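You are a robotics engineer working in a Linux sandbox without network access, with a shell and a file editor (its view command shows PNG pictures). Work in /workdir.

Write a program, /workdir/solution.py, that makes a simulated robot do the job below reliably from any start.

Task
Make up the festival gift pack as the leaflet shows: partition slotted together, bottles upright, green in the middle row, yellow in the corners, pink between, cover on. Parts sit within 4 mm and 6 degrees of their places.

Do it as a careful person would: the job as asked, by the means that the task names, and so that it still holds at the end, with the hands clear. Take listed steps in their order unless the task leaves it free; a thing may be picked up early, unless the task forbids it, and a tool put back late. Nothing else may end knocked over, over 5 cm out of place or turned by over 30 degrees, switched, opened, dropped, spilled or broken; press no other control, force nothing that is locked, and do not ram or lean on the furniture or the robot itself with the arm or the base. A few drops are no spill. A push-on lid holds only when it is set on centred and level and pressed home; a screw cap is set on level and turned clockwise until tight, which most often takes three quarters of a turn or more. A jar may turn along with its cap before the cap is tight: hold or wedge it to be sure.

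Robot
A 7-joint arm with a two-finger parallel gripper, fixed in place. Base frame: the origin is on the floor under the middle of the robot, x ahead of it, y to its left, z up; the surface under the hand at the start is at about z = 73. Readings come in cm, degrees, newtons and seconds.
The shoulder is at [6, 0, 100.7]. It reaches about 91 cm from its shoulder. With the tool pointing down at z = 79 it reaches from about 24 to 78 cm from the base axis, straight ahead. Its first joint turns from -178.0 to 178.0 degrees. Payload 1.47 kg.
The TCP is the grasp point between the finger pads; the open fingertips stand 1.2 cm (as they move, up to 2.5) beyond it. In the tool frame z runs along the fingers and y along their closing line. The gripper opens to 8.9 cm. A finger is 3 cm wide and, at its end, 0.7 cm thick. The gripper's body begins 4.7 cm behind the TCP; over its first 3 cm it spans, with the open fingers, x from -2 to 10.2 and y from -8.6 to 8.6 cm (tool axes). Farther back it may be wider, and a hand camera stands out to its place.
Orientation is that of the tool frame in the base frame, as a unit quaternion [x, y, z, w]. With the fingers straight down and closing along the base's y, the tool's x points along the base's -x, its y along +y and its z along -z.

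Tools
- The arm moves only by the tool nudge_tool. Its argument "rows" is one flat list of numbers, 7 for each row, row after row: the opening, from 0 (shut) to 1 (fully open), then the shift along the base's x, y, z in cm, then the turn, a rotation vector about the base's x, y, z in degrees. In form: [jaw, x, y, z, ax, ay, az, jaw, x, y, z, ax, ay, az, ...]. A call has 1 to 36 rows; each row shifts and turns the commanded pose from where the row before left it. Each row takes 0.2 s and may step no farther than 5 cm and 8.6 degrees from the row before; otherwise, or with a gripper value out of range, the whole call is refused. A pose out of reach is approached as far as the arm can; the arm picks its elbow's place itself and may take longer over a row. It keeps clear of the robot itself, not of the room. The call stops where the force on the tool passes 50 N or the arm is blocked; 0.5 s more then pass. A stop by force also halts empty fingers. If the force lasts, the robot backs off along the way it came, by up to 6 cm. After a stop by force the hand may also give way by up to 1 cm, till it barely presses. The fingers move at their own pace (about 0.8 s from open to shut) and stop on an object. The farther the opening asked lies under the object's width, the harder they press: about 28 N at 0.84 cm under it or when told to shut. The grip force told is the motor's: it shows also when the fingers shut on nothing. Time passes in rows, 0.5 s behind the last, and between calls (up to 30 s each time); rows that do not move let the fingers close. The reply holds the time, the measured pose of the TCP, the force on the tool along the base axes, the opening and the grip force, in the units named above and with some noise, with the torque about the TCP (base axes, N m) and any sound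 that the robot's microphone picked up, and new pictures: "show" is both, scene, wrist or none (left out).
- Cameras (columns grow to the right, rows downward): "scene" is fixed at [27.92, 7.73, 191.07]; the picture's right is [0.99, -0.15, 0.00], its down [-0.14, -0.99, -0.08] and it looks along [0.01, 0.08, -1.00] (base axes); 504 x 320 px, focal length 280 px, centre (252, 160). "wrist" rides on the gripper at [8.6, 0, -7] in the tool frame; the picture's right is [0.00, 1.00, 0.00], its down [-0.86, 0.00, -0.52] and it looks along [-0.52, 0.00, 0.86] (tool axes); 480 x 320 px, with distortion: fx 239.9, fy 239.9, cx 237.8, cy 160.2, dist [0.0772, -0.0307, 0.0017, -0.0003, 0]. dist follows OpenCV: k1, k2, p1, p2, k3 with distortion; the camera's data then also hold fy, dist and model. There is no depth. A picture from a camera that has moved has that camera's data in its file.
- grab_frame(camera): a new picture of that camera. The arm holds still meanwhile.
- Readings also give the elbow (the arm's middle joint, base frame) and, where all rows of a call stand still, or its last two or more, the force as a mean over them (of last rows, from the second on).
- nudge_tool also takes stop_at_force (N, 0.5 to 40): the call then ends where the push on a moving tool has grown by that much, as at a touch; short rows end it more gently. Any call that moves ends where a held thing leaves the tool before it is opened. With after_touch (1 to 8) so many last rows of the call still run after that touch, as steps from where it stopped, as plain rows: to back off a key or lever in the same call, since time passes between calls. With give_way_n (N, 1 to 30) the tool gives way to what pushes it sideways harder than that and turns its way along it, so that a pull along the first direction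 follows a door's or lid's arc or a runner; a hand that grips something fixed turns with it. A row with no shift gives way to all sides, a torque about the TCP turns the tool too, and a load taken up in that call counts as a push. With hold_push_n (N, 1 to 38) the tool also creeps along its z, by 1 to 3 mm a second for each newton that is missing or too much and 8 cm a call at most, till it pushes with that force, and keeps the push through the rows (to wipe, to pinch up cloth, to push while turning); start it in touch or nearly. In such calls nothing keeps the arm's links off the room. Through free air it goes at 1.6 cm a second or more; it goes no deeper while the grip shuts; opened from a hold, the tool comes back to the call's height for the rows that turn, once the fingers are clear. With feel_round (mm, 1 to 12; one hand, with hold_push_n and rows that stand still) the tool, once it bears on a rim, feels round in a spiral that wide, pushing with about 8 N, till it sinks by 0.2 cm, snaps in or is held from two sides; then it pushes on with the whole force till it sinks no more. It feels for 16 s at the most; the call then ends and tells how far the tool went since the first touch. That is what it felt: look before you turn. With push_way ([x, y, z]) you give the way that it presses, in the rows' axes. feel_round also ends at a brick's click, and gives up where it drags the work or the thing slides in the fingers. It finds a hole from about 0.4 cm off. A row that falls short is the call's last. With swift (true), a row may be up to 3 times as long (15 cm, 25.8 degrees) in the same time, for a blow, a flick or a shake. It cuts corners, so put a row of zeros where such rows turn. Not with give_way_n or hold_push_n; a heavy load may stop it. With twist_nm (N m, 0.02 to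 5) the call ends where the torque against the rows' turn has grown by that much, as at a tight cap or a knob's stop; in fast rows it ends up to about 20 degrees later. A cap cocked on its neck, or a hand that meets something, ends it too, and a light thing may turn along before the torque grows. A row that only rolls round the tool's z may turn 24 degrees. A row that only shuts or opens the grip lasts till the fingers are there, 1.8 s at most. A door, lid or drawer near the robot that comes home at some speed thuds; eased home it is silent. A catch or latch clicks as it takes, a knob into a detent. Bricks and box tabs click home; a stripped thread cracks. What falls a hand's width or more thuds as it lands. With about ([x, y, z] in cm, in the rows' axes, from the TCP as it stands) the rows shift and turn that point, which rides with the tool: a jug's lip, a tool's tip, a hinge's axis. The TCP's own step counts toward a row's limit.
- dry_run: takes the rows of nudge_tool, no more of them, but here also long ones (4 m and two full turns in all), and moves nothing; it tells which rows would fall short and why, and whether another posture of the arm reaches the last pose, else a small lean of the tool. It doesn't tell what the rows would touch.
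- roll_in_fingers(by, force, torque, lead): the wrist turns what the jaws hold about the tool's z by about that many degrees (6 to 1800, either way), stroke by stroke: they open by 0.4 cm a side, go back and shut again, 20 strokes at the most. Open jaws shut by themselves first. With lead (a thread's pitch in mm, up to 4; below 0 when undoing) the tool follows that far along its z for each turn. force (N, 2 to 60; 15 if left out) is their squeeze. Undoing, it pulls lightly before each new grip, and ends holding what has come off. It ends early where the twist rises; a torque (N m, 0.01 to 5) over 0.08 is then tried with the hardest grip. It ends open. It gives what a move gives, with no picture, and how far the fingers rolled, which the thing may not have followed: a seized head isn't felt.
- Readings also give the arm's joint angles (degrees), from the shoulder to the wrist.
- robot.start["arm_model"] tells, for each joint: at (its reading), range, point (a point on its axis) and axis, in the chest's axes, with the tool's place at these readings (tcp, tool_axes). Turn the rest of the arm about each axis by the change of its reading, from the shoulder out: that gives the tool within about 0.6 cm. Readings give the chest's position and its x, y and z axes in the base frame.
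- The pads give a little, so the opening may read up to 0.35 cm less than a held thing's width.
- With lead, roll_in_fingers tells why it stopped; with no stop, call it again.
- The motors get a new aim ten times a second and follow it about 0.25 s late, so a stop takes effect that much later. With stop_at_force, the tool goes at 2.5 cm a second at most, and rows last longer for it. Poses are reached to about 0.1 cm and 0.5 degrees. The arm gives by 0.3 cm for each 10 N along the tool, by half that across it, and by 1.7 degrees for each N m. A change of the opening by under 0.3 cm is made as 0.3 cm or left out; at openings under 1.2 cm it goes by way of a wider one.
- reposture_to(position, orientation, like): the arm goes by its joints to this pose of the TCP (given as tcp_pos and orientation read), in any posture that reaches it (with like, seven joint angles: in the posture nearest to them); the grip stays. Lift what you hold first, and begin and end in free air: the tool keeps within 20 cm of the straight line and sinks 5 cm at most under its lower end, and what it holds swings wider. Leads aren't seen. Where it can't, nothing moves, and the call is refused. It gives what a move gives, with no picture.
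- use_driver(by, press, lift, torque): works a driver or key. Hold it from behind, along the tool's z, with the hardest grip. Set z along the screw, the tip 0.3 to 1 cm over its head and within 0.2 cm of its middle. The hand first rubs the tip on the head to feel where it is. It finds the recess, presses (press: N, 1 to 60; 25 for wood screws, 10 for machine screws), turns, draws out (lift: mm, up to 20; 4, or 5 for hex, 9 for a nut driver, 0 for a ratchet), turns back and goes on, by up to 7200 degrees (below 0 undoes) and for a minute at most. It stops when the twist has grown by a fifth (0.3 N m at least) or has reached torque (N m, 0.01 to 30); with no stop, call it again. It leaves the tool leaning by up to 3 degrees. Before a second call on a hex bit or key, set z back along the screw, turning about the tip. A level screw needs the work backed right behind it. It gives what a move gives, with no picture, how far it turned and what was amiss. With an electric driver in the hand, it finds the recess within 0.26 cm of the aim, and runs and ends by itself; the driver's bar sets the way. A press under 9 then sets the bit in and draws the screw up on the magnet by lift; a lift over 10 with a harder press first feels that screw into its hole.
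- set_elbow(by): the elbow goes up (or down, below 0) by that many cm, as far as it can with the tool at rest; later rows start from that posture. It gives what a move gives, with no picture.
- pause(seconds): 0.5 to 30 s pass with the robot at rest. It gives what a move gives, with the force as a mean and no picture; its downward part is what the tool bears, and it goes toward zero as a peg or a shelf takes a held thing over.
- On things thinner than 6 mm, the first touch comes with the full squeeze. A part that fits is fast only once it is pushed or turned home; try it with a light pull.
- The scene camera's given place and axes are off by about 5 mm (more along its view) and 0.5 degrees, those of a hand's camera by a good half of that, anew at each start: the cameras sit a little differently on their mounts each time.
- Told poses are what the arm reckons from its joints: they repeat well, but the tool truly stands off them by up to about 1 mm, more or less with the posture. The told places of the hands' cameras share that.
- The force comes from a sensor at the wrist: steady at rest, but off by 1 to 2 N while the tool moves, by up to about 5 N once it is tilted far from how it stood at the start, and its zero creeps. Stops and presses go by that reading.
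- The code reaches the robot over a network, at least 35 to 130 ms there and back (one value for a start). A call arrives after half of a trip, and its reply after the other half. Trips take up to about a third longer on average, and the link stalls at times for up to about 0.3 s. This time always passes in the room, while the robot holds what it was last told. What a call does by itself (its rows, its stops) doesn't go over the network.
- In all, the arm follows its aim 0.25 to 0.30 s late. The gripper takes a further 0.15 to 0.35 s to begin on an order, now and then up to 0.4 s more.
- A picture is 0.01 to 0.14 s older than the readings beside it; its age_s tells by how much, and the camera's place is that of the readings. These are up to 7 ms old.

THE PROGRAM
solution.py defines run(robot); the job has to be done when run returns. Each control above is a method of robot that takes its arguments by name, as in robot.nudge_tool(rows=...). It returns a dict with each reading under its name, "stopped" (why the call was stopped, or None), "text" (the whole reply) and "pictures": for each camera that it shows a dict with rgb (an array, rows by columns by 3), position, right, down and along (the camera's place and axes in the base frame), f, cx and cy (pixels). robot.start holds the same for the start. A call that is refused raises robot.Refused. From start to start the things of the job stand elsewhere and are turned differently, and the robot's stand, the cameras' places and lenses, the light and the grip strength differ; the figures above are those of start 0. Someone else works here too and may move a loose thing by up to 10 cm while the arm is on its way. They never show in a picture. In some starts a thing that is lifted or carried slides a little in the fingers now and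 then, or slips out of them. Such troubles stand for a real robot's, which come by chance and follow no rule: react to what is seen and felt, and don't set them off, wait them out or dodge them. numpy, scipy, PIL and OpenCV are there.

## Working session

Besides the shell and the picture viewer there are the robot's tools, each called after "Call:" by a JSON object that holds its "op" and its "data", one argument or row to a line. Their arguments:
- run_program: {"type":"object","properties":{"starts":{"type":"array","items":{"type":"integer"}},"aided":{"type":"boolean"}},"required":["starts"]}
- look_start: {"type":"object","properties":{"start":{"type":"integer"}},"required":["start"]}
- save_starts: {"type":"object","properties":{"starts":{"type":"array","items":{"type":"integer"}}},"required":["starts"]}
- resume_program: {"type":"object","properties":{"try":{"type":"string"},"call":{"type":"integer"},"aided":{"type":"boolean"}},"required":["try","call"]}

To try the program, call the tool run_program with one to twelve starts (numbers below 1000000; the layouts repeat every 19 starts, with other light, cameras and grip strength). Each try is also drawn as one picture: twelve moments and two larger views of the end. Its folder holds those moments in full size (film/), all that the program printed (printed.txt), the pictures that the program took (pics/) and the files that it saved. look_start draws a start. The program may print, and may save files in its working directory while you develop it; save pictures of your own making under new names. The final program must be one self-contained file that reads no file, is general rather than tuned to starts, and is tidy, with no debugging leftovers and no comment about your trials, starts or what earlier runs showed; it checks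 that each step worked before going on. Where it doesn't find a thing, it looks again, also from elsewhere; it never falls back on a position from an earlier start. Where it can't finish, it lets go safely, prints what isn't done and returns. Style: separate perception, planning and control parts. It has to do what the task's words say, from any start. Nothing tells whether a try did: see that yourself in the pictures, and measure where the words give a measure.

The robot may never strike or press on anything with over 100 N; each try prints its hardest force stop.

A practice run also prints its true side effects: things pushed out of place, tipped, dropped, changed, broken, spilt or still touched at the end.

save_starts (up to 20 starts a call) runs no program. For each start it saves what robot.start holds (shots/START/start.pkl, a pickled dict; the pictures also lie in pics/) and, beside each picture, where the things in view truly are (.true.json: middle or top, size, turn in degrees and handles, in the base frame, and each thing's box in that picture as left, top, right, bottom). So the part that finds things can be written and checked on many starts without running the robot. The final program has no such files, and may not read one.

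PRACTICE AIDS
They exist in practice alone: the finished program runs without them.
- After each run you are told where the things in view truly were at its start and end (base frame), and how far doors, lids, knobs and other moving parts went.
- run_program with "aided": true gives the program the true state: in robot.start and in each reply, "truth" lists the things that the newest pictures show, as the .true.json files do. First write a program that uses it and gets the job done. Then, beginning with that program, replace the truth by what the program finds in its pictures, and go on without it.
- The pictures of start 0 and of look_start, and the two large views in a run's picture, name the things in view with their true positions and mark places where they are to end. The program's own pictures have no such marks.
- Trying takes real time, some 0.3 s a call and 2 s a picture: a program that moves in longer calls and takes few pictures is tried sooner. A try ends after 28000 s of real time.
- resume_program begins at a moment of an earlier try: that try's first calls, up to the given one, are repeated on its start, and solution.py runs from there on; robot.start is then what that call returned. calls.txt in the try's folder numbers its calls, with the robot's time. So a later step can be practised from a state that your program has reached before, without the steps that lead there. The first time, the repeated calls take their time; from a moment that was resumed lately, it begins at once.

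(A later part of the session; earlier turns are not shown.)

```bash
cd /workdir; cat src/b_stray.py; cat src/c_plan.py
```

```text
# =============================================================================
# Perception: finding a strip that has fallen, whichever way it lies
# =============================================================================
def likeness(colour, other, scale=0.4):
    return 1 / (1 + ((colour - other) ** 2).sum(-1) / scale ** 2)


class CardMap:
    """A view's colours, and how much each of its pixels looks like the strips' card."""

    def __init__(self, view):
        image = cv2.GaussianBlur(view.rgb, (0, 0), 0.7)
        red, green, blue = np.moveaxis(cv2.blur(image, (3, 3)) + 0.01, -1, 0)
        card = np.clip(1.8 - np.hypot((green / red - 0.865) / 0.04, (blue / red - 0.67) / 0.09), 0, 1)
        self.view, self.eye = view, view.eye[:3, 3]
        self.layers = np.dstack([np.log(image + 0.03), card, view.clear_pixels()]).astype(np.float32)

    def at(self, points):
        """The colour at each point of a table of points, how like card it is, and whether it is in sight."""
        parts = np.array_split(self.view.project(points).astype(np.float32), len(points) // 30000 + 1)
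        values = np.vstack([cv2.remap(self.layers, uv, None, cv2.INTER_LINEAR) for uv in parts])
        return values[..., :3], values[..., 3] * values[..., 4], values[..., 4]

    def borders(self, inside, outside, own=None):
        """For pairs of points, how clearly the first is on card, of a strip's own colour, and the second off it."""
        (colour, card, _), (other, _, seen) = self.at(inside), self.at(outside)
        return card * seen * (1 - likeness(colour, other, 0.15)) * (1 if own is None else likeness(colour, own))

    def segments(self):
        """The straight edges beside card, as pairs of lines of sight."""
        red, _, blue, _, _ = np.moveaxis(self.layers, -1, 0)
        images = [np.clip(image, 0, 255).astype(np.uint8) for image in (255 + 110 * red, 50 + 300 * (red - blue))]
        ends = np.vstack([cv2.createLineSegmentDetector().detect(image)[0] for image in images]).reshape(-1, 2, 2)
        near = cv2.dilate(self.layers[..., 3], np.ones((5, 5), np.uint8)) * self.layers[..., 4]
        return self.view.rays(ends[(np.linalg.norm(ends[:, 0] - ends[:, 1], axis=1) > 16) & (sample(near, ends.mean(1)) > 0.5)])


def line_scores(maps, lines):
    """How well the views bear out that card ends at each of some lines in space."""
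    along = lines[:, 1] - lines[:, 0]
    points = lines[:, :1] + np.linspace(0.1, 0.9, 6)[:, None] * along[:, None]
    scores = []
    for seen in maps:
        aside = 0.15 * normalised(np.cross(along, lines[:, 0] - seen.eye))[:, None]
        scores.append(np.max([seen.borders(points - side * aside, points + side * aside).mean(1) for side in (1, -1)], 0))
    return np.sort(scores, 0)[1:].mean(0)


def card_lines(maps, table):
    """The straight edges of card over the table, as pairs of points."""
    segments = [seen.segments() for seen in maps]
    planes = np.vstack([np.c_[np.cross(rays[:, 0], rays[:, 1]), -np.cross(rays[:, 0], rays[:, 1]) @ seen.eye]
                        for seen, rays in zip(maps, segments)])
    best = []
    for seen, rays in ((seen, rays) for seen, own in zip(maps, segments) for rays in own):
        lines = seen.eye - (planes @ np.r_[seen.eye, 1] / (rays @ planes[:, :3].T + 1e-12)).T[..., None] * rays
        along = lines[:, 1] - lines[:, 0]
        length = np.linalg.norm(along, axis=1)
        lines = lines[(np.abs(lines[..., 2] - table - 6) < 6.5).all(1) & (length < 21.5) & (np.abs(along[:, 2]) < 0.6 * length)]
        if len(lines):
            scores = line_scores(maps, lines)
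            best.append((scores.max() * np.linalg.norm(rays[0] - rays[1]) ** 0.5, lines[scores.argmax()]))
    kept = []
    for _, line in sorted(best, key=lambda entry: -entry[0]):
        if all(np.linalg.norm(np.cross(line - a, normalised(b - a)), axis=1).max() > 0.45 for a, b in kept):
            kept.append(line)
    return kept[:80]


def strips_along(line, kind, table):
    """All poses of a strip over the table that have the line on one of their long edges."""
    along = normalised(line[1] - line[0])
    across = normalised(np.cross([0, 0, 1], along))
    pose = frame(line.mean(0), turn=Rotation.from_matrix(np.column_stack([along, across, np.cross(along, across)])))
    room = max(0.0, STRIP_LENGTH[kind] - np.linalg.norm(line[1] - line[0])) / 2 + 0.3
    moves = small_moves(np.array([(x, 0, 0, roll, 0, 0) for x in np.arange(-room, room, 0.35) for roll in range(-120, 121, 12)]))
    poses = np.vstack([pose @ moves, pose @ moves @ frame((0, 0, STRIP_HEIGHT))])
    return poses[np.minimum(poses[:, 2, 3], poses[:, 2, 3] - STRIP_HEIGHT * poses[:, 2, 2]) > table - 0.5]


def face_outline(kind):
    """Points round a strip's face with their outward normals, as groups: top, bottom, ends and slots."""
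    half, slots = STRIP_LENGTH[kind] / 2, STRIP_SLOTS[kind]
    xs = [x for x in np.linspace(0.8 - half, half - 0.8, 10) if all(abs(x - slot) > 0.6 for slot, _ in slots)]
    groups = [[((x, 0, 3 * side), (0, 0, side)) for x in xs] for side in (1, -1)]
    groups.append([((side * half, 0, z), (side, 0, 0)) for side in (1, -1) for z in (-2, -0.7, 0.7, 2)])
    groups.append([((x - side * 0.23, 0, z + dz), (side, 0, 0)) for x, z in slots for side in (1, -1) for dz in (-0.9, 0, 0.9)])
    return [(np.array(group)[:, 0] - [0, 0, STRIP_HEIGHT / 2], np.array(group)[:, 1]) for group in groups]


def strip_scores(maps, kind, poses, margin):
    """How well the views bear out each pose: a plain face of card that ends within a margin of the outline."""
    axes, scores = poses[:, :3, :3].transpose(0, 2, 1), []
    outline = face_outline(kind)
    within = np.vstack([outline[0][0] - [0, 0, depth] for depth in (0.7, 2.0, 3.3)])
    for seen in maps:
        facing = np.sign(((seen.eye - poses[:, :3, 3]) * axes[:, 1]).sum(1, keepdims=True))
        face = (poses[:, :3, 3] + facing * axes[:, 1] * STRIP_THICKNESS / 2)[:, None]
        colour, card, _ = seen.at(face + within @ axes)
        own = np.median(colour, 1, keepdims=True)
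        groups = [seen.borders(*(face + (points + side * margin * normals) @ axes for side in (-1, 1)), own).mean(1)
                  for points, normals in outline]
        scores.append(np.sqrt(groups).mean(0) ** 2 * (card * likeness(colour, own)).mean(1))
    return np.sort(scores, 0)[-3:].mean(0)


def polish_strip(maps, kind, pose):
    """The best pose near a guess, by a random search that narrows down, as (score, pose)."""
    middle, random = frame((0, 0, -STRIP_HEIGHT / 2)), np.random.default_rng(0)
    mean, spread = np.zeros(6), np.diag([0.4, 0.4, 0.4, 10, 2.5, 2.5]) ** 2
    for margin in np.linspace(0.35, 0.18, 8):
        moves = random.multivariate_normal(mean, spread, 250)
        best = moves[np.argsort(strip_scores(maps, kind, pose @ middle @ small_moves(moves) @ inverse(middle), margin))[-20:]]
        mean, spread = best.mean(0), 0.3 * spread + 0.8 * np.cov(best.T)
    pose = pose @ middle @ small_move(mean) @ inverse(middle)
    return strip_scores(maps, kind, pose[None], 0.25)[0], pose


def find_fallen_strips(views, kind, table):
    """The likeliest poses of a strip in several views, as (score, pose), best first."""
    maps = [CardMap(view) for view in views]
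    candidates = []
    for line in card_lines(maps, table):
        poses = strips_along(line, kind, table)
        if len(poses):
            scores = strip_scores(maps, kind, poses, 0.3)
            candidates += [(scores[k], poses[k]) for k in scores.argsort()[-50:]]
    if not candidates:
        return []
    (scores, poses), found = map(np.array, zip(*candidates)), []
    middles = poses[:, :3, 3] - poses[:, :3, 2] * STRIP_HEIGHT / 2
    for _ in range(10):
        best = scores.argmax()
        found.append(polish_strip(maps, kind, poses[best]))
        scores[(np.linalg.norm(middles - middles[best], axis=1) < 1.5) & (poses[:, :3, 2] @ poses[best, :3, 2] > 0.8)] = 0
    return sorted(found, key=lambda entry: -entry[0])


def measure_strip(views, kind, guess):
    """A fallen strip's score and exact pose, or None for the pose. An upright strip shows its upper edge best."""
    score, pose = polish_strip([CardMap(view) for view in views], kind, guess)
    edge = fit(views, StripShape(kind), pose, (0, 0.2, 0.3, 0, 1, 1), (0.3, 0.15))
    note('measured', score, roll_of(pose), transform(pose, (0, 0, -3)), pose, edge)
    if abs(roll_of(pose)) < 60 and edge.holds(0.4 if score > 0.4 else 0.55) and score > 0.15:
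        ends = fit(views, StripShape(kind), edge.pose, (0.3, 0, 0, 0, 0, 0), (0.3, 0.15))
        note('ends', ends, (inverse(edge.pose) @ ends.pose)[0, 3])
        return score, ends.pose if ends.holds() else edge.pose
    return score, pose if score > 0.4 else None


def sort_rack(views, rack):
    """The strips that stand properly in the rack and those that stand askew, each as (kind, pose)."""
    standing, askew = [], []
    for kind, pose in find_strips(views[0], rack, (6, 6), 6):
        found = fit(views, StripShape(kind), pose, (0, 0.3, 0.5, 0, 2, 2), (0.5, 0.3, 0.15))
        note('rack', kind, found)
        level = abs(found.pose[2, 3] - rack[2, 3]) < 0.35 and tilt_of(found.pose) < 2.0
        (standing if found.holds() and level else askew).append((kind, found.pose))
    return standing, askew


def is_another(score, pose, known):
    """Whether a strip is none of those known: no long edge of it lies on an upper edge of theirs, or it clearly leans."""
    if score > 0.45 and abs(roll_of(pose)) > 15:
        return True
    edges = [[(x, 0, z) for x in (-6, 6)] for z in (0, -STRIP_HEIGHT)]
    return not any((np.linalg.norm(transform(inverse(other) @ pose, edges)[..., 1:], axis=2) < 0.5).all(1).any() for other in known)


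# =============================================================================
# Planning: where the parts go
# =============================================================================
CARRY_HEIGHT = 15.0             # of a carried part's underside, over the table


@dataclass
class Handling:
    """What the hand has to know of a kind of part."""
    height: float
    width: float                # between the shut fingers
    opening: float              # to take it and to let it go, clear of its neighbours
    lift: float                 # how far it has to rise straight up from where it waits
    entry: float                # how far over its seat it can first touch the pack
    slide: float                # how far it may have slid down in the fingers unseen


STRIP = Handling(STRIP_HEIGHT, STRIP_THICKNESS, opening=0.95, lift=7.5, entry=6.0, slide=1.5)
FLAT_STRIP = Handling(STRIP_THICKNESS, STRIP_HEIGHT, opening=6.9, lift=8.0, entry=1.5, slide=1.5)
BOTTLE = Handling(BOTTLE_HEIGHT, 2.9, opening=3.8, lift=14.2, entry=6.0, slide=1.5)
COVER = Handling(COVER_HEIGHT, 3.55, opening=6.0, lift=5.0, entry=8.2, slide=0.35)


@dataclass(eq=False)
class Place:
    """Where a part ends up, in the base's frame."""
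    kind: str                   # 'long' or 'short' for a strip, a bottle's colour, or 'cover'
    pose: np.ndarray

    @property
    def handling(self):
        return STRIP if self.kind in STRIP_TOPS else BOTTLE if self.kind in COLOURS else COVER

    @property
    def name(self):
        return self.kind + (' strip' if self.handling is STRIP else ' bottle' if self.handling is BOTTLE else '')

    @property
    def drop(self):
        """From the carrying height down to the seat."""
        return CARRY_HEIGHT + self.handling.height - BASE_HEIGHT - self.pose[2, 3]


STANDING_ON_COVER = frame((0, COVER_HALF[1] - 2.0, STRIP_HEIGHT))       # a strip's pose, in the cover's frame


def lies_flat(strip):
    return 45 < abs(roll_of(strip)) < 135


def face_of(strip):
    """The frame in the middle of a lying strip, with z out of its upper face."""
    return strip @ frame((0, 0, -STRIP_HEIGHT / 2)) @ rolled(-math.copysign(90, roll_of(strip)))


def jutting_from_cover(strip):
    """The pose, in the cover's frame, in which a lying strip's upper edge juts out toward the robot."""
    return frame((0, COVER_HALF[1] + 2.2, STRIP_THICKNESS / 2)) @ rolled(-90) @ frame(yaw=180 * (roll_of(strip) > 0))


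def leaflet():
    """The places in the order in which they are filled."""
    def strips(kind, spots, yaw):
        return [Place(kind, frame((x * PITCH, y * PITCH, STRIP_HEIGHT - BASE_DEPTH), yaw)) for x, y in spots]

    def bottles(colour, columns, rows):
        return [Place(colour, frame((x * PITCH, y * PITCH, BOTTLE_HEIGHT - BASE_DEPTH))) for y in rows for x in columns]

    return (strips('long', [(0, 0.5), (0, -0.5)], 0)
            + strips('short', [(0, 0), (1, 0), (-1, 0)], 90)
            + bottles('green', (-0.5, 0.5, -1.5, 1.5), (0,))
            + bottles('pink', (-0.5, 0.5), (1, -1))
            + bottles('yellow', (-1.5, 1.5), (1, -1))
            + [Place('cover', frame((0, 0, COVER_HEIGHT - LEDGE_DEPTH)))])


# =============================================================================
# Planning: poses and paths of the hand
# =============================================================================
TRAVEL_HEIGHT = 25.0            # of the empty hand, over the table
MARGIN = 0.15                   # between the hand and what it passes
UPRIGHT_CAMERA = 29.0           # the lean at which the camera looks straight down
LEANS = range(-24, 25, 8)       # with which a strip can be held


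def hand(position, heading, lean=0.0, roll=0.0):
    """A pose of the tool with the fingers down.

    The camera looks along the heading; a lean swings the fingertips toward the camera's side, a roll sideways.
    """
    turn = Rotation.from_euler('ZXY', [heading, roll, lean], degrees=True) * Rotation.from_quat([0, 1, 0, 0])
    return frame(position, turn=turn)


def at_least(pose, z):
    return raised(pose, max(0.0, z - pose[2, 3]))


def eased(count):
    """Shares of a way, in at least count steps, that begin and end slowly."""
    t = np.linspace(0, 1, max(1, math.ceil(count)) + 1)[1:]
    return t * t * (3 - 2 * t)


def between(start, goal, shares):
    turn = (rotation_of(goal) * rotation_of(start).inv()).as_rotvec()
    return [frame(start[:3, 3] + share * (goal[:3, 3] - start[:3, 3]),
                  turn=Rotation.from_rotvec(share * turn) * rotation_of(start)) for share in shares]


def separation(start, goal):
    """The distance and the angle between two poses."""
    return (np.linalg.norm(goal[:3, 3] - start[:3, 3]),
            math.degrees((rotation_of(goal) * rotation_of(start).inv()).magnitude()))


def straight(start, goal, pace):
    """An eased straight path; pace is the mean length of a step."""
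    length, turn = separation(start, goal)
    return between(start, goal, eased(max(length / pace, turn / 5.0)))


def steady(start, goal, pace):
    """A straight path in even steps."""
    length, turn = separation(start, goal)
    count = max(1, math.ceil(max(length / pace, turn / 8.5)))
    return between(start, goal, np.arange(1, count + 1) / count)
< truncated lines 297-351 >
....tan(math.radians(askew))
        return replace(self, askew=askew, aside=self.aside - slant / 2, opening=self.opening + abs(slant))


class Obstacles:
    """Things that stand in the hand's way, each given by the pose and the half sizes of its top."""

    def __init__(self, blocks):
        self.inverses = inverse(np.array([pose for pose, _ in blocks]))
        self.halves = np.array([half for _, half in blocks])

    def gaps(self, points):
        """How far each of some points keeps from them all."""
        points = self.inverses[:, :3, :3] @ points.T + self.inverses[:, :3, 3:]
        return np.maximum((np.abs(points[:, :2]) - self.halves[..., None]).max(1), points[:, 2]).min(0)

    def room(self, pose, opening):
        return self.gaps(transform(pose, hand_points(opening))).min()

    def choose(self, grips, part):
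        """The first grip that leaves the hand room enough, else the one that leaves it most; None if all collide."""
        best, most = None, -0.03
        for grip in grips:
            if self.room(grip.pose(part), grip.opening) > most:
                poses = grip.way_in(part) + [grip.hover(part, height) for height in (1, 3, 6, 10)]
                room = min(self.room(pose, grip.opening) for pose in poses)
                if room > MARGIN:
                    return grip
                if room > most:
                    best, most = grip, room + 0.02
        return best


class Planner:
    """Chooses poses and paths that suit the arm."""

    def __init__(self, start, camera):
        model = start['arm_model']
        chest = np.array(start['chest position'], float)
        self.camera = camera
        self.angles = np.array(model['at'], float)
        self.axes = np.array(model['axis'], float)
        self.points = np.array(model['point'], float) + chest
        self.tool = frame(np.array(model['tcp']) + chest, turn=Rotation.from_matrix(np.transpose(model['tool_axes'])))
        self.shoulder, elbow, wrist = self.points[[1, 3, 5]]
        self.arm_length = np.linalg.norm(elbow - self.shoulder) + np.linalg.norm(wrist - elbow)
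        x, y, z = transform(inverse(self.tool), wrist)
        self.wrist_back, self.wrist_side = -z, math.hypot(x, y)

    # ---- the arm's reach -----------------------------------------------------
    def bearing(self, position):
        return math.degrees(math.atan2(position[1] - self.shoulder[1], position[0] - self.shoulder[0]))

    def radius(self, position):
        return math.hypot(*(position[:2] - self.shoulder[:2]))

    def around(self, bearing, radius, z):
        return np.array([*self.shoulder[:2], z]) + radius * unit(bearing)

    def homeward(self, position):
        """The heading at which the camera looks back at the robot and the last joint is centred."""
        return self.bearing(position) + 180

    def twist(self, pose):
        return wrap(yaw_of(pose) - self.homeward(pose[:3, 3]))

    def spare_reach(self, pose):
        """How far the arm is from being stretched out."""
        flange = transform(pose, (0, 0, -self.wrist_back)) - self.shoulder
        along = flange @ pose[:3, 2]
        across = math.sqrt(flange @ flange - along ** 2)
        return self.arm_length - math.hypot(along, across - self.wrist_side)

    def strain(self, poses):
        """How badly a set of poses suits the arm; 0 is best."""
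        return max(10 * max(0.0, 4.0 - self.spare_reach(p)) + 0.03 * abs(self.twist(p))
                   + max(0.0, abs(self.twist(p)) - 120) for p in poses)

    def within_reach(self, pose):
        """The pose, drawn toward the robot as far as the arm needs."""
        while self.spare_reach(pose) < 1.5 and self.radius(pose[:3, 3]) > 35:
            pose = shifted(pose, -unit(self.bearing(pose[:3, 3])))
        return pose

    def forward(self, angles):
        pose = self.tool
        for point, axis, change in list(zip(self.points, self.axes, angles - self.angles))[::-1]:
            pose = frame(point, turn=Rotation.from_rotvec(axis * change, degrees=True)) @ frame(-point) @ pose
        return pose

    def posture(self, pose):
        """Joint angles for a pose, with the elbow up."""
        def errors(angles):
            miss = inverse(pose) @ self.forward(angles)
            return np.r_[miss[:3, 3], 20 * rotation_of(miss).as_rotvec(), 0.05 * angles[2]]
        guess = [self.bearing(pose[:3, 3]), 10, 0, 100, 0, 70, -self.twist(pose)]
        return least_squares(errors, guess, ftol=1e-3, max_nfev=15).x

    def swing(self, start, goal, pace):
        """An eased path round the robot's axis that keeps the last joint within its range."""
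        def parts(pose):
            position = pose[:3, 3]
            lean = (rotation_of(pose) * rotation_of(hand((0, 0, 0), yaw_of(pose))).inv()).as_rotvec(degrees=True)
            lean = Rotation.from_euler('z', -yaw_of(pose), degrees=True).apply(lean)
            return np.r_[self.bearing(position), self.radius(position), position[2], self.twist(pose), lean]

        def pose_at(values):
            position = self.around(*values[:3])
            lean = frame(turn=Rotation.from_rotvec(values[4:], degrees=True))
            return frame(position, self.homeward(position) + values[3]) @ lean @ hand((0, 0, 0), 0)

        first, change = parts(start), parts(goal) - parts(start)
        length = np.linalg.norm([math.radians(change[0]) * max(first[1], first[1] + change[1]), *change[1:3]])
        turn = np.linalg.norm([change[0] + change[3], *change[4:]])
        return [pose_at(first + change * share) for share in eased(max(length / pace, turn / 5.0))]

    # ---- where to look from --------------------------------------------------
    def station(self, point, distance, heading=None, lean=UPRIGHT_CAMERA, roll=0.0):
        """The tool's pose that puts a point in the middle of the picture, as nearly as the arm can."""
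        pose = hand((0, 0, 0), self.homeward(point) if heading is None else heading, lean, roll)
        return self.within_reach(shifted(pose, point - transform(pose @ self.camera.mount, (0, 0, distance))))

    def stations_round(self, point, distance, heading=None):
        """Stations for a search: straight over a point, then farther off and on all sides."""
        turned = frame(point, self.bearing(point))
        return [self.station(transform(turned, (outward, aside, 0)), distance + farther, heading)
                for outward, aside, farther in ((0, 0, 0), (0, 7, 2), (0, -7, 2), (-9, 0, 8),
                                                (0, 15, 12), (9, 0, 12), (0, -15, 12))]

    def stations_aslant(self, point, heading=None):
        """Stations that show a point from above and aslant from four sides."""
        return [self.station(point, 30, heading, lean, roll)
                for lean, roll in ((UPRIGHT_CAMERA, 0), (22, 27), (0, 0), (22, -27), (52, 0))]

    def stations_over_base(self, over, base):
        """Stations from which the base shows past a part that is carried at the pose over."""
        eye = (over @ self.camera.mount)[:3, 3]
        heading = frame(yaw=yaw_of(over))
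        shift = base[:3, 3] - transform(heading, (11 * (1 - tilt_of(over) / 35), 0, 0)) - eye
        shift[2] = max(0.0, base[2, 3] + 28 - eye[2])
        return [over] + [self.within_reach(shifted(over, shift + transform(heading, offset)))
                         for offset in ((0, 0, 0), (-6, 0, 8), (-3, 9, 8), (-3, -9, 8))]

    # ---- how to take a part and put it down ----------------------------------
    def way_round(self, place, base, held):
        """The turn about the upright with which a held part goes into its place most easily, and the strain."""
        over = raised(base @ place.pose, place.drop)
        turns = [self.homeward(over[:3, 3]) - yaw_of(over @ inverse(held))] if place.handling is BOTTLE else [0, 180]
        return min((self.strain([over @ frame(yaw=turn) @ inverse(held)]), turn) for turn in turns)[::-1]

    def effort(self, grip, part, place, base):
        pose = grip.pose(part)
        return (0.15 * abs(grip.lean) + self.strain([pose, raised(pose, place.handling.lift)])
                + self.way_round(place, base, grip.held(part, pose))[1])

    def easiest(self, grips, part, place, base):
        return min(grips, key=lambda grip: self.effort(grip, part, place, base))

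    def strip_grip(self, part, place, base, turns=(0, 180)):
        return self.easiest([Grip(turn, lean, 1.7, STRIP.opening) for turn in turns for lean in LEANS], part, place, base)

    def rack_grips(self, part, place, base):
        """Grips for a strip in the rack, best first. In some the open fingers come in askew and push it aside."""
        plain, options = self.strip_grip(part, place, base), []
        for depth, straddle, askew, aside in itertools.product((1.7, 1.15, 0.85), (0.65, 1.15, 1.7), range(-21, 22, 7),
                                                               (0, 0.1, -0.1, 0.25, -0.25, 0.4, -0.4, 0.55, -0.55)):
            astride = replace(plain, depth=min(straddle, depth), aside=aside)
            entry = replace(astride, aside=np.clip(aside / 2, -0.2, 0.2)).skewed(askew)
            options.append((0.1 * abs(askew) + 3 * abs(aside) - depth - 0.5 * astride.depth,
                            replace(astride, depth=depth, opening=entry.opening, lead_in=(entry, astride))))
        return cheapest_first(options)

    def face_grips(self, part, kind, cover):
        """Grips over the upper edge of a fallen strip, best first."""
        options = []
        rolls = {np.clip(roll_of(part), -60, 60), *range(-60, 61, 10)}
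        for turn, lean, roll in itertools.product((0, 180), LEANS, rolls):
            plain, askew = Grip(turn, lean, 1.7, STRIP.opening), roll - roll_of(part)
            if abs(askew) < 45:
                cost = 0.2 * self.effort(plain.skewed(askew), part, Place(kind, STANDING_ON_COVER), cover) + 0.1 * abs(askew)
                options += [(cost + 0.2 * abs(along) - 2 * depth + 3 * abs(aside),
                             replace(plain, depth=depth, along=along, aside=aside).skewed(askew))
                            for along in holds_along(kind) for depth in (1.7, 1.15, 0.75) for aside in (0, 0.15, -0.15)]
        return (grip for grip in cheapest_first(options) if self.reaches(grip, part))

    def edge_grips(self, face, kind, rest):
        """Grips across the width of a lying strip that is to be laid down near the pose rest, best first.

        The more level the hand, the better its lower finger catches an edge that rests on the table.
        """
        options, slope = [], roll_of(face)
        for turn, lean, roll in itertools.product((0, 180), LEANS, np.arange(0, abs(slope) + 4, 7)):
            askew = math.copysign(roll, slope) - slope
            rise, span = STRIP_HEIGHT * abs(math.sin(math.radians(askew))), STRIP_HEIGHT * math.cos(math.radians(askew))
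            if abs(askew) < 26:
                for along in holds_along(kind):
                    grip = Grip(turn, lean, rise / 2 + 0.1, span + 0.9, along, askew=askew)
                    strain = self.strain([grip.pose(face), replace(grip, askew=0).hover(rest, 5)])
                    options.append((0.5 * abs(lean) + 0.6 * roll + abs(along) + strain, grip))
        return (grip for grip in cheapest_first(options) if self.reaches(grip, face))

    def freeing_shift(self, face, kind, obstacles, board):
        """The shortest shift that brings a lying strip flat onto the table, with room to pinch it; None if none does."""
        flat = levelled(raised(face, board[2, 3] - BOARD + STRIP_THICKNESS / 2 - face[2, 3]))
        edges = transform(flat, np.array([(x, y, 0) for x in np.linspace(-0.5, 0.5, 11) for y in (-0.5, 0.5)])
                          * (STRIP_LENGTH[kind], STRIP_HEIGHT, 0))
        least = np.minimum(obstacles.gaps(edges), 0.0) - 0.4
        pinches = [Grip(turn, lean, 0.1, FLAT_STRIP.opening + 0.6, along)
                   for turn in (0, 180) for lean in (0, 16, -16) for along in holds_along(kind)[::2]]
        for length, angle in itertools.product((1.5, 3, 4.5, 6, 8, 11, 14), range(0, 360, 15)):
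            shift = length * unit(yaw_of(flat) + angle)
            gaps = np.array([obstacles.gaps(edges + share * shift) for share in (0.25, 0.5, 0.75, 1)])
            goal = shifted(flat, shift)
            on_table = transform(inverse(board), goal[:3, 3])[1] < BOARD_HALF[1] + 5
            if on_table and (gaps > least).all() and gaps[-1].min() > -0.1:
                if any(self.reaches(grip, goal) and obstacles.room(grip.pose(goal), grip.opening) > MARGIN for grip in pinches):
                    return shift
        return None

    def touching_grips(self, face, kind, shift):
        """Ways to set the shut fingertips on a lying strip so as to shift it, best first."""
        grips = [Grip(turn, lean, -0.8, 0.0, along) for turn in range(0, 360, 90) for lean in LEANS for along in holds_along(kind)]
        return cheapest_first([(0.3 * abs(grip.lean) + abs(grip.along)
                                + self.strain([grip.pose(face), grip.pose(shifted(face, shift))]), grip) for grip in grips])

    def reaches(self, grip, part):
        return min(self.spare_reach(grip.hover(part, 10)), self.spare_reach(raised(grip.pose(part), STRIP.lift))) > 0.5

    def spot_on_cover(self, cover, poses, held):
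        """Of some poses on the cover, also moved along it, the one that a held part gets to most easily."""
        spots = [(0.1 * abs(x), cover @ frame((x, 0, 0)) @ pose) for pose in poses for x in (0, 4, -4, 8, -8)]
        return cheapest_first([(cost + self.strain([raised(spot @ inverse(held), 5)]), spot) for cost, spot in spots])[0]

    def bottle_grip(self, part, place, base):
        """The fingertips stay above the cap's lower edge, where they could catch as they open."""
        turn = self.homeward(part[:3, 3]) - yaw_of(part)
        return self.easiest([Grip(turn, lean, CAP_HEIGHT - 0.25, BOTTLE.opening) for lean in range(0, 31, 6)], part, place, base)

    def cover_grip(self, part, place, base):
        """The fingers meet two of the knob's ten lobes and stay just off the top."""
        return self.easiest([Grip(turn, lean, -0.45 - FINGER_HALF_WIDTH * math.sin(math.radians(lean)), COVER.opening)
                             for turn in range(0, 360, 36) for lean in range(0, 37, 6)], part, place, base)

    def way_out(self, grip, part, place, base):
        """The corners of the way from a grip up to the carrying height; the wide cover also comes in, past the leaflet."""
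        start = grip.pose(part)
        lifted = raised(start, place.handling.lift)
        clear = self.within_reach(at_least(lifted, start[2, 3] + (base @ place.pose)[2, 3] + place.drop - part[2, 3]))
        position = clear[:3, 3]
        inward = max(0.0, self.radius(position) - self.radius(base[:3, 3]) - 4) if place.handling is COVER else 0.0
        return [start, lifted, clear, shifted(clear, -inward * unit(self.bearing(position)))]
```

```bash
cd /workdir; sed -n 1,400p src/d_ctl.py
```

```text
# =============================================================================
# Control: the arm
# =============================================================================
class Mishap(Exception):
    """A step went wrong in a way that another attempt may mend."""


class OutOfReach(Mishap):
    """The arm fell short of its aim."""


class GiveUp(Exception):
    """The job can't be carried on."""


@dataclass
class Load:
    """The part in the fingers."""
    handling: Handling
    held: np.ndarray            # its pose in the tool's frame
    way: list                   # the tool's poses by which it came from where it waited


class Arm:
    """Moves the tool along paths and keeps the latest readings."""

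    def __init__(self, robot, camera, planner):
        self.robot, self.camera, self.planner = robot, camera, planner
        self.reply = robot.start
        self.aim = self.pose    # the pose that the arm was last told to hold
        self.opening = self.gap
        self.load = None

    @property
    def pose(self):
        return tool_pose(self.reply)

    @property
    def gap(self):
        return self.reply['finger_gap']

    @property
    def force(self):
        return np.array(self.reply.get('mean force', self.reply['wrist_force']), float)

    def follow(self, path, opening=None, rest=0, look=False, **options):
        """Runs through a path's poses, then stands for rest rows. Tells whether it touched nothing."""
        if opening is not None:
            self.opening = opening
        path = list(path) + [path[-1]] * rest
        while path:
            rows = self.next_rows(path)
            if look and not path:
                options['show'] = 'wrist'
            self.reply = self.robot.nudge_tool(rows=rows, **options)
            self.take_stock(settled=rest >= 2 and not path)
            if self.reply['stopped']:
                if 'stop_at_force' in options:
                    return False
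                raise Mishap(f"the arm was stopped: {self.reply['stopped']}")
        return True

    def next_rows(self, path):
        """Takes as much off the front of a path as one call can run, and moves the aim there."""
        rows = []
        while path and len(rows) < 36:
            steps = steady(self.aim, path[0], 4.9)
            turn = (rotation_of(steps[0]) * rotation_of(self.aim).inv()).as_rotvec(degrees=True)
            rows.append([min(1.0, self.opening / FULL_GAP), *(steps[0][:3, 3] - self.aim[:3, 3]), *turn])
            self.aim = steps[0]
            if len(steps) == 1:
                path.pop(0)
        return [float(value) for row in rows for value in row]

    def take_stock(self, settled):
        """Brings the aim into line with the readings, and notices if the load is gone."""
        length, turn = separation(self.aim, self.pose)
        if turn > (0.6 if settled else 2.0):
            self.aim = self.pose
        elif self.reply['stopped'] or length > (0.13 if settled else 0.8):
            note('resync', length) if not self.reply['stopped'] else None
            self.aim = frame(self.pose[:3, 3], turn=rotation_of(self.aim))
        if self.load and self.gap < self.load.handling.width / 2:
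            self.load = None
            raise Mishap('the part slipped out of the fingers')
        if length > 1.5 and not self.reply['stopped']:
            raise OutOfReach('the arm fell short of its aim')

    def glide(self, goal, pace=2.5, **options):
        self.follow(straight(self.aim, goal, pace), **options)

    def swing(self, goal, pace=2.8, **options):
        self.follow(self.planner.swing(self.aim, goal, pace), **options)

    def rise(self, z):
        """Goes up to a height: straight at first, then as the arm's reach allows."""
        if self.aim[2, 3] < z - 0.5:
            free = raised(self.aim, min(6.0, z - self.aim[2, 3]))
            top = self.planner.within_reach(at_least(free, z))
            try:
                self.follow(straight(self.aim, free, 1.5) + straight(free, top, 2.5))
            except OutOfReach:
                self.glide(top)

    def travel(self, goal):
        """Takes the empty hand through free air, and brings the elbow back up."""
        try:
            self.reply = self.robot.reposture_to(position=goal[:3, 3].tolist(),
                                                 orientation=rotation_of(goal).as_quat().tolist(),
                                                 like=self.planner.posture(goal).tolist())
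        except self.robot.Refused:
            self.swing(goal)
        else:
            self.aim = goal
            self.take_stock(settled=False)

    def view_from(self, pose, opening=None):
        self.swing(pose, 2.2 if self.load else 2.8, opening=opening, rest=2, look=True)
        return self.view()

    def view(self):
        """What the wrist camera showed at the end of the last move."""
        return View(self.camera, self.reply)

    def touches(self, goal, force, pace=0.4):
        """Creeps toward a goal. Tells whether it met something on the way."""
        return not self.follow(steady(self.aim, goal, pace), stop_at_force=force)

    def creep(self, goal):
        """Creeps to a goal, trying once more after a touch. Tells whether it got there, or very nearly."""
        return any(not self.touches(goal, 5.0) or separation(self.pose, goal)[0] < 0.7 for _ in range(2))

    def lower_into(self, seat, slide):
        """Lowers the load till it stands, at most slide over the seat, and presses it home. Tells whether it could."""
        tare, below = self.force, raised(seat, -0.5)
        for _ in range(8):
            top = at_least(below, self.aim[2, 3])
            near = raised(below, min(top[2, 3] - below[2, 3], 0.9))
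            if self.follow([top] + steady(top, near, 0.35) + steady(near, below, 0.15), stop_at_force=3.5):
                return False
            note('down', self.pose[:3, 3] - seat[:3, 3])
            if self.pose[2, 3] - seat[2, 3] < slide:
                return self.press(raised(below, -0.2), tare)
            if not self.ease_past(tare):
                return False
            below[:2, 3] = self.aim[:2, 3]
        return False

    def press(self, goal, tare):
        """Presses the load down lightly, and eases off again. Tells whether it was borne."""
        if self.touches(goal, 7.0, 0.15):
            return True
        borne = self.force[2] - tare[2] > 3.0
        self.follow([raised(self.aim, self.pose[2, 3] - self.aim[2, 3])])
        return borne

    def ease_past(self, tare):
        """Presses lightly on what the load has caught on and yields sideways. Tells whether it came free."""
        step = np.array([0, 0, -0.12])
        for _ in range(7):
            self.follow([shifted(self.aim, step)], rest=3)
            push = self.force - tare
            note('  press', self.pose[:3, 3], push, self.reply['torque'])
            if step[2] < 0 and push[2] < 0.7 and np.linalg.norm(push[:2]) < 1.0:
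                return True
            step = np.r_[np.clip(0.06 * push[:2], -0.1, 0.1), -0.12 if push[2] < 2.8 else 0.0 if push[2] < 4.0 else 0.08]
        return False

    def let_go(self):
        opening, self.load = self.load.handling.opening, None
        try:
            self.follow([self.aim], opening, rest=3)
        except Mishap:          # a stop halts the fingers too
            self.follow([self.aim], opening, rest=3)


# =============================================================================
# Control: looking for things
# =============================================================================
class Lookout:
    """Takes the camera about and keeps track of where things are."""

    def __init__(self, arm, places):
        self.arm, self.camera, self.planner = arm, arm.camera, arm.planner
        self.cells = [place for place in places if place.handling is BOTTLE]
        self.table = TABLE_Z
        self.base = self.rack = self.cover = None
        self.crate = []         # where caps were seen at first
        self.racked = []        # (kind, pose) of the strips that were last seen in the rack
        self.slotted = []       # the places that hold their strips
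        self.waiting = []       # (colour, pose) of the bottles that aren't packed yet
        self.packed = {}        # for each cell that holds its bottle, the bottle's pose in the base's frame

    def point(self, position, height):
        return np.array([*position[:2], self.table + height])

    def fly_over(self, pose):
        """Takes the empty hand over the top of everything till it is above a pose."""
        self.arm.rise(self.table + TRAVEL_HEIGHT)
        self.arm.travel(self.planner.within_reach(at_least(pose, self.table + TRAVEL_HEIGHT)))

    def go_to(self, pose, opening):
        self.fly_over(pose)
        self.arm.swing(pose, opening=opening, rest=2)

    def visit(self, stations, opening=None):
        """Takes the empty hand to each station, and yields the views."""
        self.fly_over(stations[0])
        for station in stations:
            try:
                yield self.arm.view_from(station, opening)
            except OutOfReach:
                yield self.arm.view_from(self.arm.aim)

    def survey(self):
        """Looks along the table till it has seen the base, the cover, the strips and the bottles."""
        self.arm.rise(self.table + 39)
        views, caps, racks = [], [], []
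        for bearing in (40, 0, 80, -40, 20, 60, 120, -20, 100):
            station = self.planner.station(self.planner.around(bearing, 56, self.table), 54)
            view, = self.visit([station], FULL_GAP)
            views.append(view)
            self.camera.balance([seen.raw for seen in views])
            if self.base is None and (found := find_base(view, self.table + BASE_HEIGHT)):
                self.base = found.pose
            if self.cover is None and (found := find_cover(view, self.table + BOARD + COVER_HEIGHT)):
                self.cover = found.pose
            if found := find_rack(view, self.table + BOARD + STRIP_HEIGHT):
                racks.append(found)
            caps += [f.pose[:3, 3] for _, f in find_caps([view], *view.footprint(self.table + BOARD + BOTTLE_HEIGHT))]
            if len(views) >= 3 and self.base is not None and self.cover is not None and racks and len(caps) >= 10:
                self.rack = max(racks, key=lambda rack: rack[0])[1]
                self.crate = [cap for cap in caps if apart(frame(cap), self.base) > 15] or caps
                return
        raise GiveUp('not all of the parts could be found')

    def calibrate(self):
        """Learns the camera's true seat and the table's height from the empty base."""
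        for _ in range(3):
            centre, stations = self.base[:3, 3], []
            for twist, lean, distance, aside in ((0, 0, 33, 0), (80, 0, 33, 7), (80, 29, 29, -7), (0, 29, 27, 0),
                                                 (-80, 29, 29, 7), (-80, 0, 33, -7), (0, 15, 34, 9)):
                heading = self.planner.homeward(centre) + twist
                stations.append(self.planner.station(centre + aside * unit(heading + 90), distance, heading, lean))
            found = calibrate(self.camera, list(self.visit(stations)), self.base)
            note('calibrated', self.camera.correction, found)
            if found.holds(0.85):
                self.base, self.table = found.pose, found.pose[2, 3] - BASE_HEIGHT
                return
            self.camera.correction = np.zeros(6)
            self.seek_base()
        raise GiveUp('the base could not be measured')

    # ---- the base ------------------------------------------------------------
    def fit_base(self, views, guess):
        """The base's fit near a guess, allowing for all that is known to hide it."""
        load = self.arm.load
        through_cover = load is not None and load.handling is COVER
        for view in views:
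            view.bottles = [pose for _, pose in self.waiting]
            if through_cover:
                view.cover = view.tool @ load.held
            elif load and load.handling is BOTTLE:
                view.bottles.append(view.tool @ load.held)
        caps = self.packed.values()
        shape = CapShape([cap[:3, 3] for cap in caps]) if through_cover else BaseShape(caps)
        found = fit(views, shape, guess, (0.5, 0.5, 0, 0, 0, 2))
        note('base', found)
        return found

    def update_base(self, views):
        """Measures the base where it was, or wherever else the last view shows it. Tells whether it could."""
        def sure(candidate):
            return candidate.holds(0.5, 30) and candidate.doubt[:2].max() < 0.04

        found = self.fit_base(views, self.base)
        if not sure(found) and (elsewhere := find_base(views[-1], self.base[2, 3], yaw_of(self.base), self.packed.values())):
            found = self.fit_base(views[-1:], raised(elsewhere.pose, self.base[2, 3] - elsewhere.pose[2, 3]))
        if sure(found):
            self.base = found.pose
        return sure(found)

    def seek_base(self):
        stations = self.planner.stations_round(self.base[:3, 3], 34)
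        if not any(self.update_base([view]) for view in self.visit(stations, FULL_GAP)):
            raise GiveUp('the base could not be found again')

    def in_base(self, pose):
        return (np.abs(transform(inverse(self.base), pose[:3, 3])[:2]) < LIP_HALF).all()

    # ---- the parts that wait -------------------------------------------------
    def board(self):
        """The middle of the top of the board with the rack and the cover; its y axis points to the table's edge."""
        rack = frame(self.point(self.rack[:3, 3], BOARD), yaw_of(self.rack))
        return nearest_way_round(rack, yaw_of(self.cover)) @ frame((0, -RACK_ON_BOARD, 0))

    def neighbours(self, strip):
        return [(kind, pose) for kind, pose in self.racked if is_another(1.0, strip, [pose])]

    def obstacles(self, strip, floor=BOARD + COMB):
        """What stands round a strip, and a floor at a height over the table."""
        strips = self.neighbours(strip) + [(place.kind, self.base @ place.pose) for place in self.slotted]
        walls = [(self.base @ frame(unit(90 * side) * (LIP_HALF[side % 2] + 0.5), 90 * side), (0.5, LIP_HALF[1 - side % 2] + 1.0))
                 for side in range(4)]
        return Obstacles([(frame(self.point(strip[:3, 3], floor)), (99, 99)), (raised(self.board(), -0.4), BOARD_HALF),
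                          (self.cover, COVER_HALF), (raised(self.cover, KNOB_HEIGHT), (KNOB_RADIUS,) * 2)] + walls
                         + [(pose, (STRIP_LENGTH[kind] / 2, STRIP_THICKNESS / 2)) for kind, pose in strips]
                         + [(frame(cap), (3, 3)) for cap in self.crate if apart(frame(cap), strip) < 30])

    def standing_strips(self, kind):
        """Yields the poses of the strips of a kind in the rack, in the order in which they are best taken."""
        centre = self.point(self.rack[:3, 3], BOARD + STRIP_HEIGHT)
        heading = yaw_of(nearest_way_round(self.rack, self.planner.homeward(centre)))
        for k, view in enumerate(self.visit(self.planner.stations_round(centre, 24, heading), FULL_GAP)):
            half, turn = (6, 6) if k == 0 else (14, 30)
            self.racked = [strip for strip in find_strips(view, frame(centre, heading), (half, half), turn)
                           if not self.in_base(strip[1])]
            note('strips', self.racked)
            if len(self.racked) == STRIP_COUNT:
                self.rack = frame(np.median([pose[:3, 3] for _, pose in self.racked], 0), yaw_of(self.racked[0][1]))
            for pose in sorted((pose for other, pose in self.racked if other == kind), key=lambda pose: -apart(pose, self.cover)):
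                close = self.arm.view_from(self.planner.station(pose[:3, 3], 21, yaw_of(pose)))
                found = fit([close], StripShape(kind), pose, (0.5, 0.5, 0, 0, 0, 2), (0.3, 0.15))
                note('strip', found)
                if found.holds(0.4):
                    yield found.pose

    def seek_fallen_strip(self, kind, count):
        """The pose of a strip that has fallen; None if count of its kind stand in the rack, or if none is found."""
        rack, base = self.rack[:3, 3], self.base[:3, 3]
        known = None
        for spot in (rack, (rack + base) / 2, base):
            views = list(self.visit(self.planner.stations_aslant(self.point(spot, 4)), FULL_GAP))
            guesses = []
            if known is None:
                standing, askew = sort_rack(views, frame(self.point(rack, BOARD + STRIP_HEIGHT), yaw_of(self.rack)))
                note('standing', count, ' '.join(k for k, _ in standing))
                if sum(other == kind for other, _ in standing) >= count:
                    return None
                hidden = [strip for strip in self.racked if all(apart(strip[1], pose) > 1.2 for _, pose in standing)]
                self.racked = standing + hidden
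                known = [pose for _, pose in self.racked] + [self.base @ place.pose for place in self.slotted]
                guesses = [(0.0, pose) for other, pose in askew if other == kind]
            guesses = [(score, pose) for score, pose in find_fallen_strips(views, kind, self.table) if score > 0.3] + guesses
            note('fallen', guesses)
            for pose in [pose for score, pose in guesses if is_another(score, pose, known)][:3]:
                middle = transform(pose, (0, 0, -STRIP_HEIGHT / 2))
                heading = self.planner.homeward(middle) + wrap(yaw_along(pose) - self.planner.homeward(middle), 180)
                score, pose = measure_strip(list(self.visit(self.planner.stations_aslant(middle, heading))), kind, pose)
                if pose is not None and is_another(score, pose, known):
                    return pose
        return None

    def count_bottles(self):
        """Lists the bottles that aren't packed, looking from more sides while some are missing."""
        centre = self.point(np.median(self.crate, 0), BOARD + BOTTLE_HEIGHT)
        stations = self.planner.stations_round(centre - 6 * unit(self.planner.bearing(centre)), 37)
        views, self.waiting = [], []
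        for view in self.visit(stations, FULL_GAP):
            views.append(view)
            if len(views) < 3:
                continue
            for colour, found in find_caps(views[-3:], frame(centre), (32, 32)):
                known = [pose for _, pose in self.waiting] + [self.base @ pose for pose in self.packed.values()]
                if all(apart(found.pose, pose) > 2.5 for pose in known):
                    self.waiting.append((colour, found.pose))
            note('bottles', [(c, p[:3, 3]) for c, p in self.waiting])
            if len(self.waiting) + len(self.packed) >= BOTTLE_COUNT:
                break

    def next_bottle(self, colour):
        """Strikes the bottle of a colour that is nearest to the base off the list, and returns its pose."""
        if all(other != colour for other, _ in self.waiting):
            self.count_bottles()
        choices = [k for k, (other, _) in enumerate(self.waiting) if other == colour]
        if not choices:
            raise GiveUp(f'no upright {colour} bottle could be found')
        return self.waiting.pop(min(choices, key=lambda k: apart(self.waiting[k][1], self.base)))[1]

    def seek_cover(self):
        """Measures the cover, whether it still waits or lies on the pack. Tells whether it could."""
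        heights = (BOARD + COVER_HEIGHT, BASE_HEIGHT - LEDGE_DEPTH + COVER_HEIGHT)
        stations = [self.planner.stations_round(self.point(pose[:3, 3], height), 26)
                    for pose, height in zip((self.cover, self.base), heights)]
        for view in self.visit([station for pair in zip(*stations) for station in pair], FULL_GAP):
            for height in heights:
                if found := find_cover(view, self.table + height):
                    note('cover', found)
                    self.cover = nearest_way_round(found.pose, self.planner.bearing(found.pose[:3, 3]) + 90)
                    return True
        return False

    # ---- the parts that were put in ------------------------------------------
    def views_of(self, seat, distance, aside, turn=90):
        """Two views of a pose in the pack, from either side."""
        centre = seat[:3, 3] - 4 * unit(self.planner.bearing(seat[:3, 3]))
        stations = [self.planner.station(centre + side * aside * unit(yaw_of(seat) + turn), distance) for side in (1, -1)]
        return list(self.visit(stations, FULL_GAP))

    def inspect(self, place):
```

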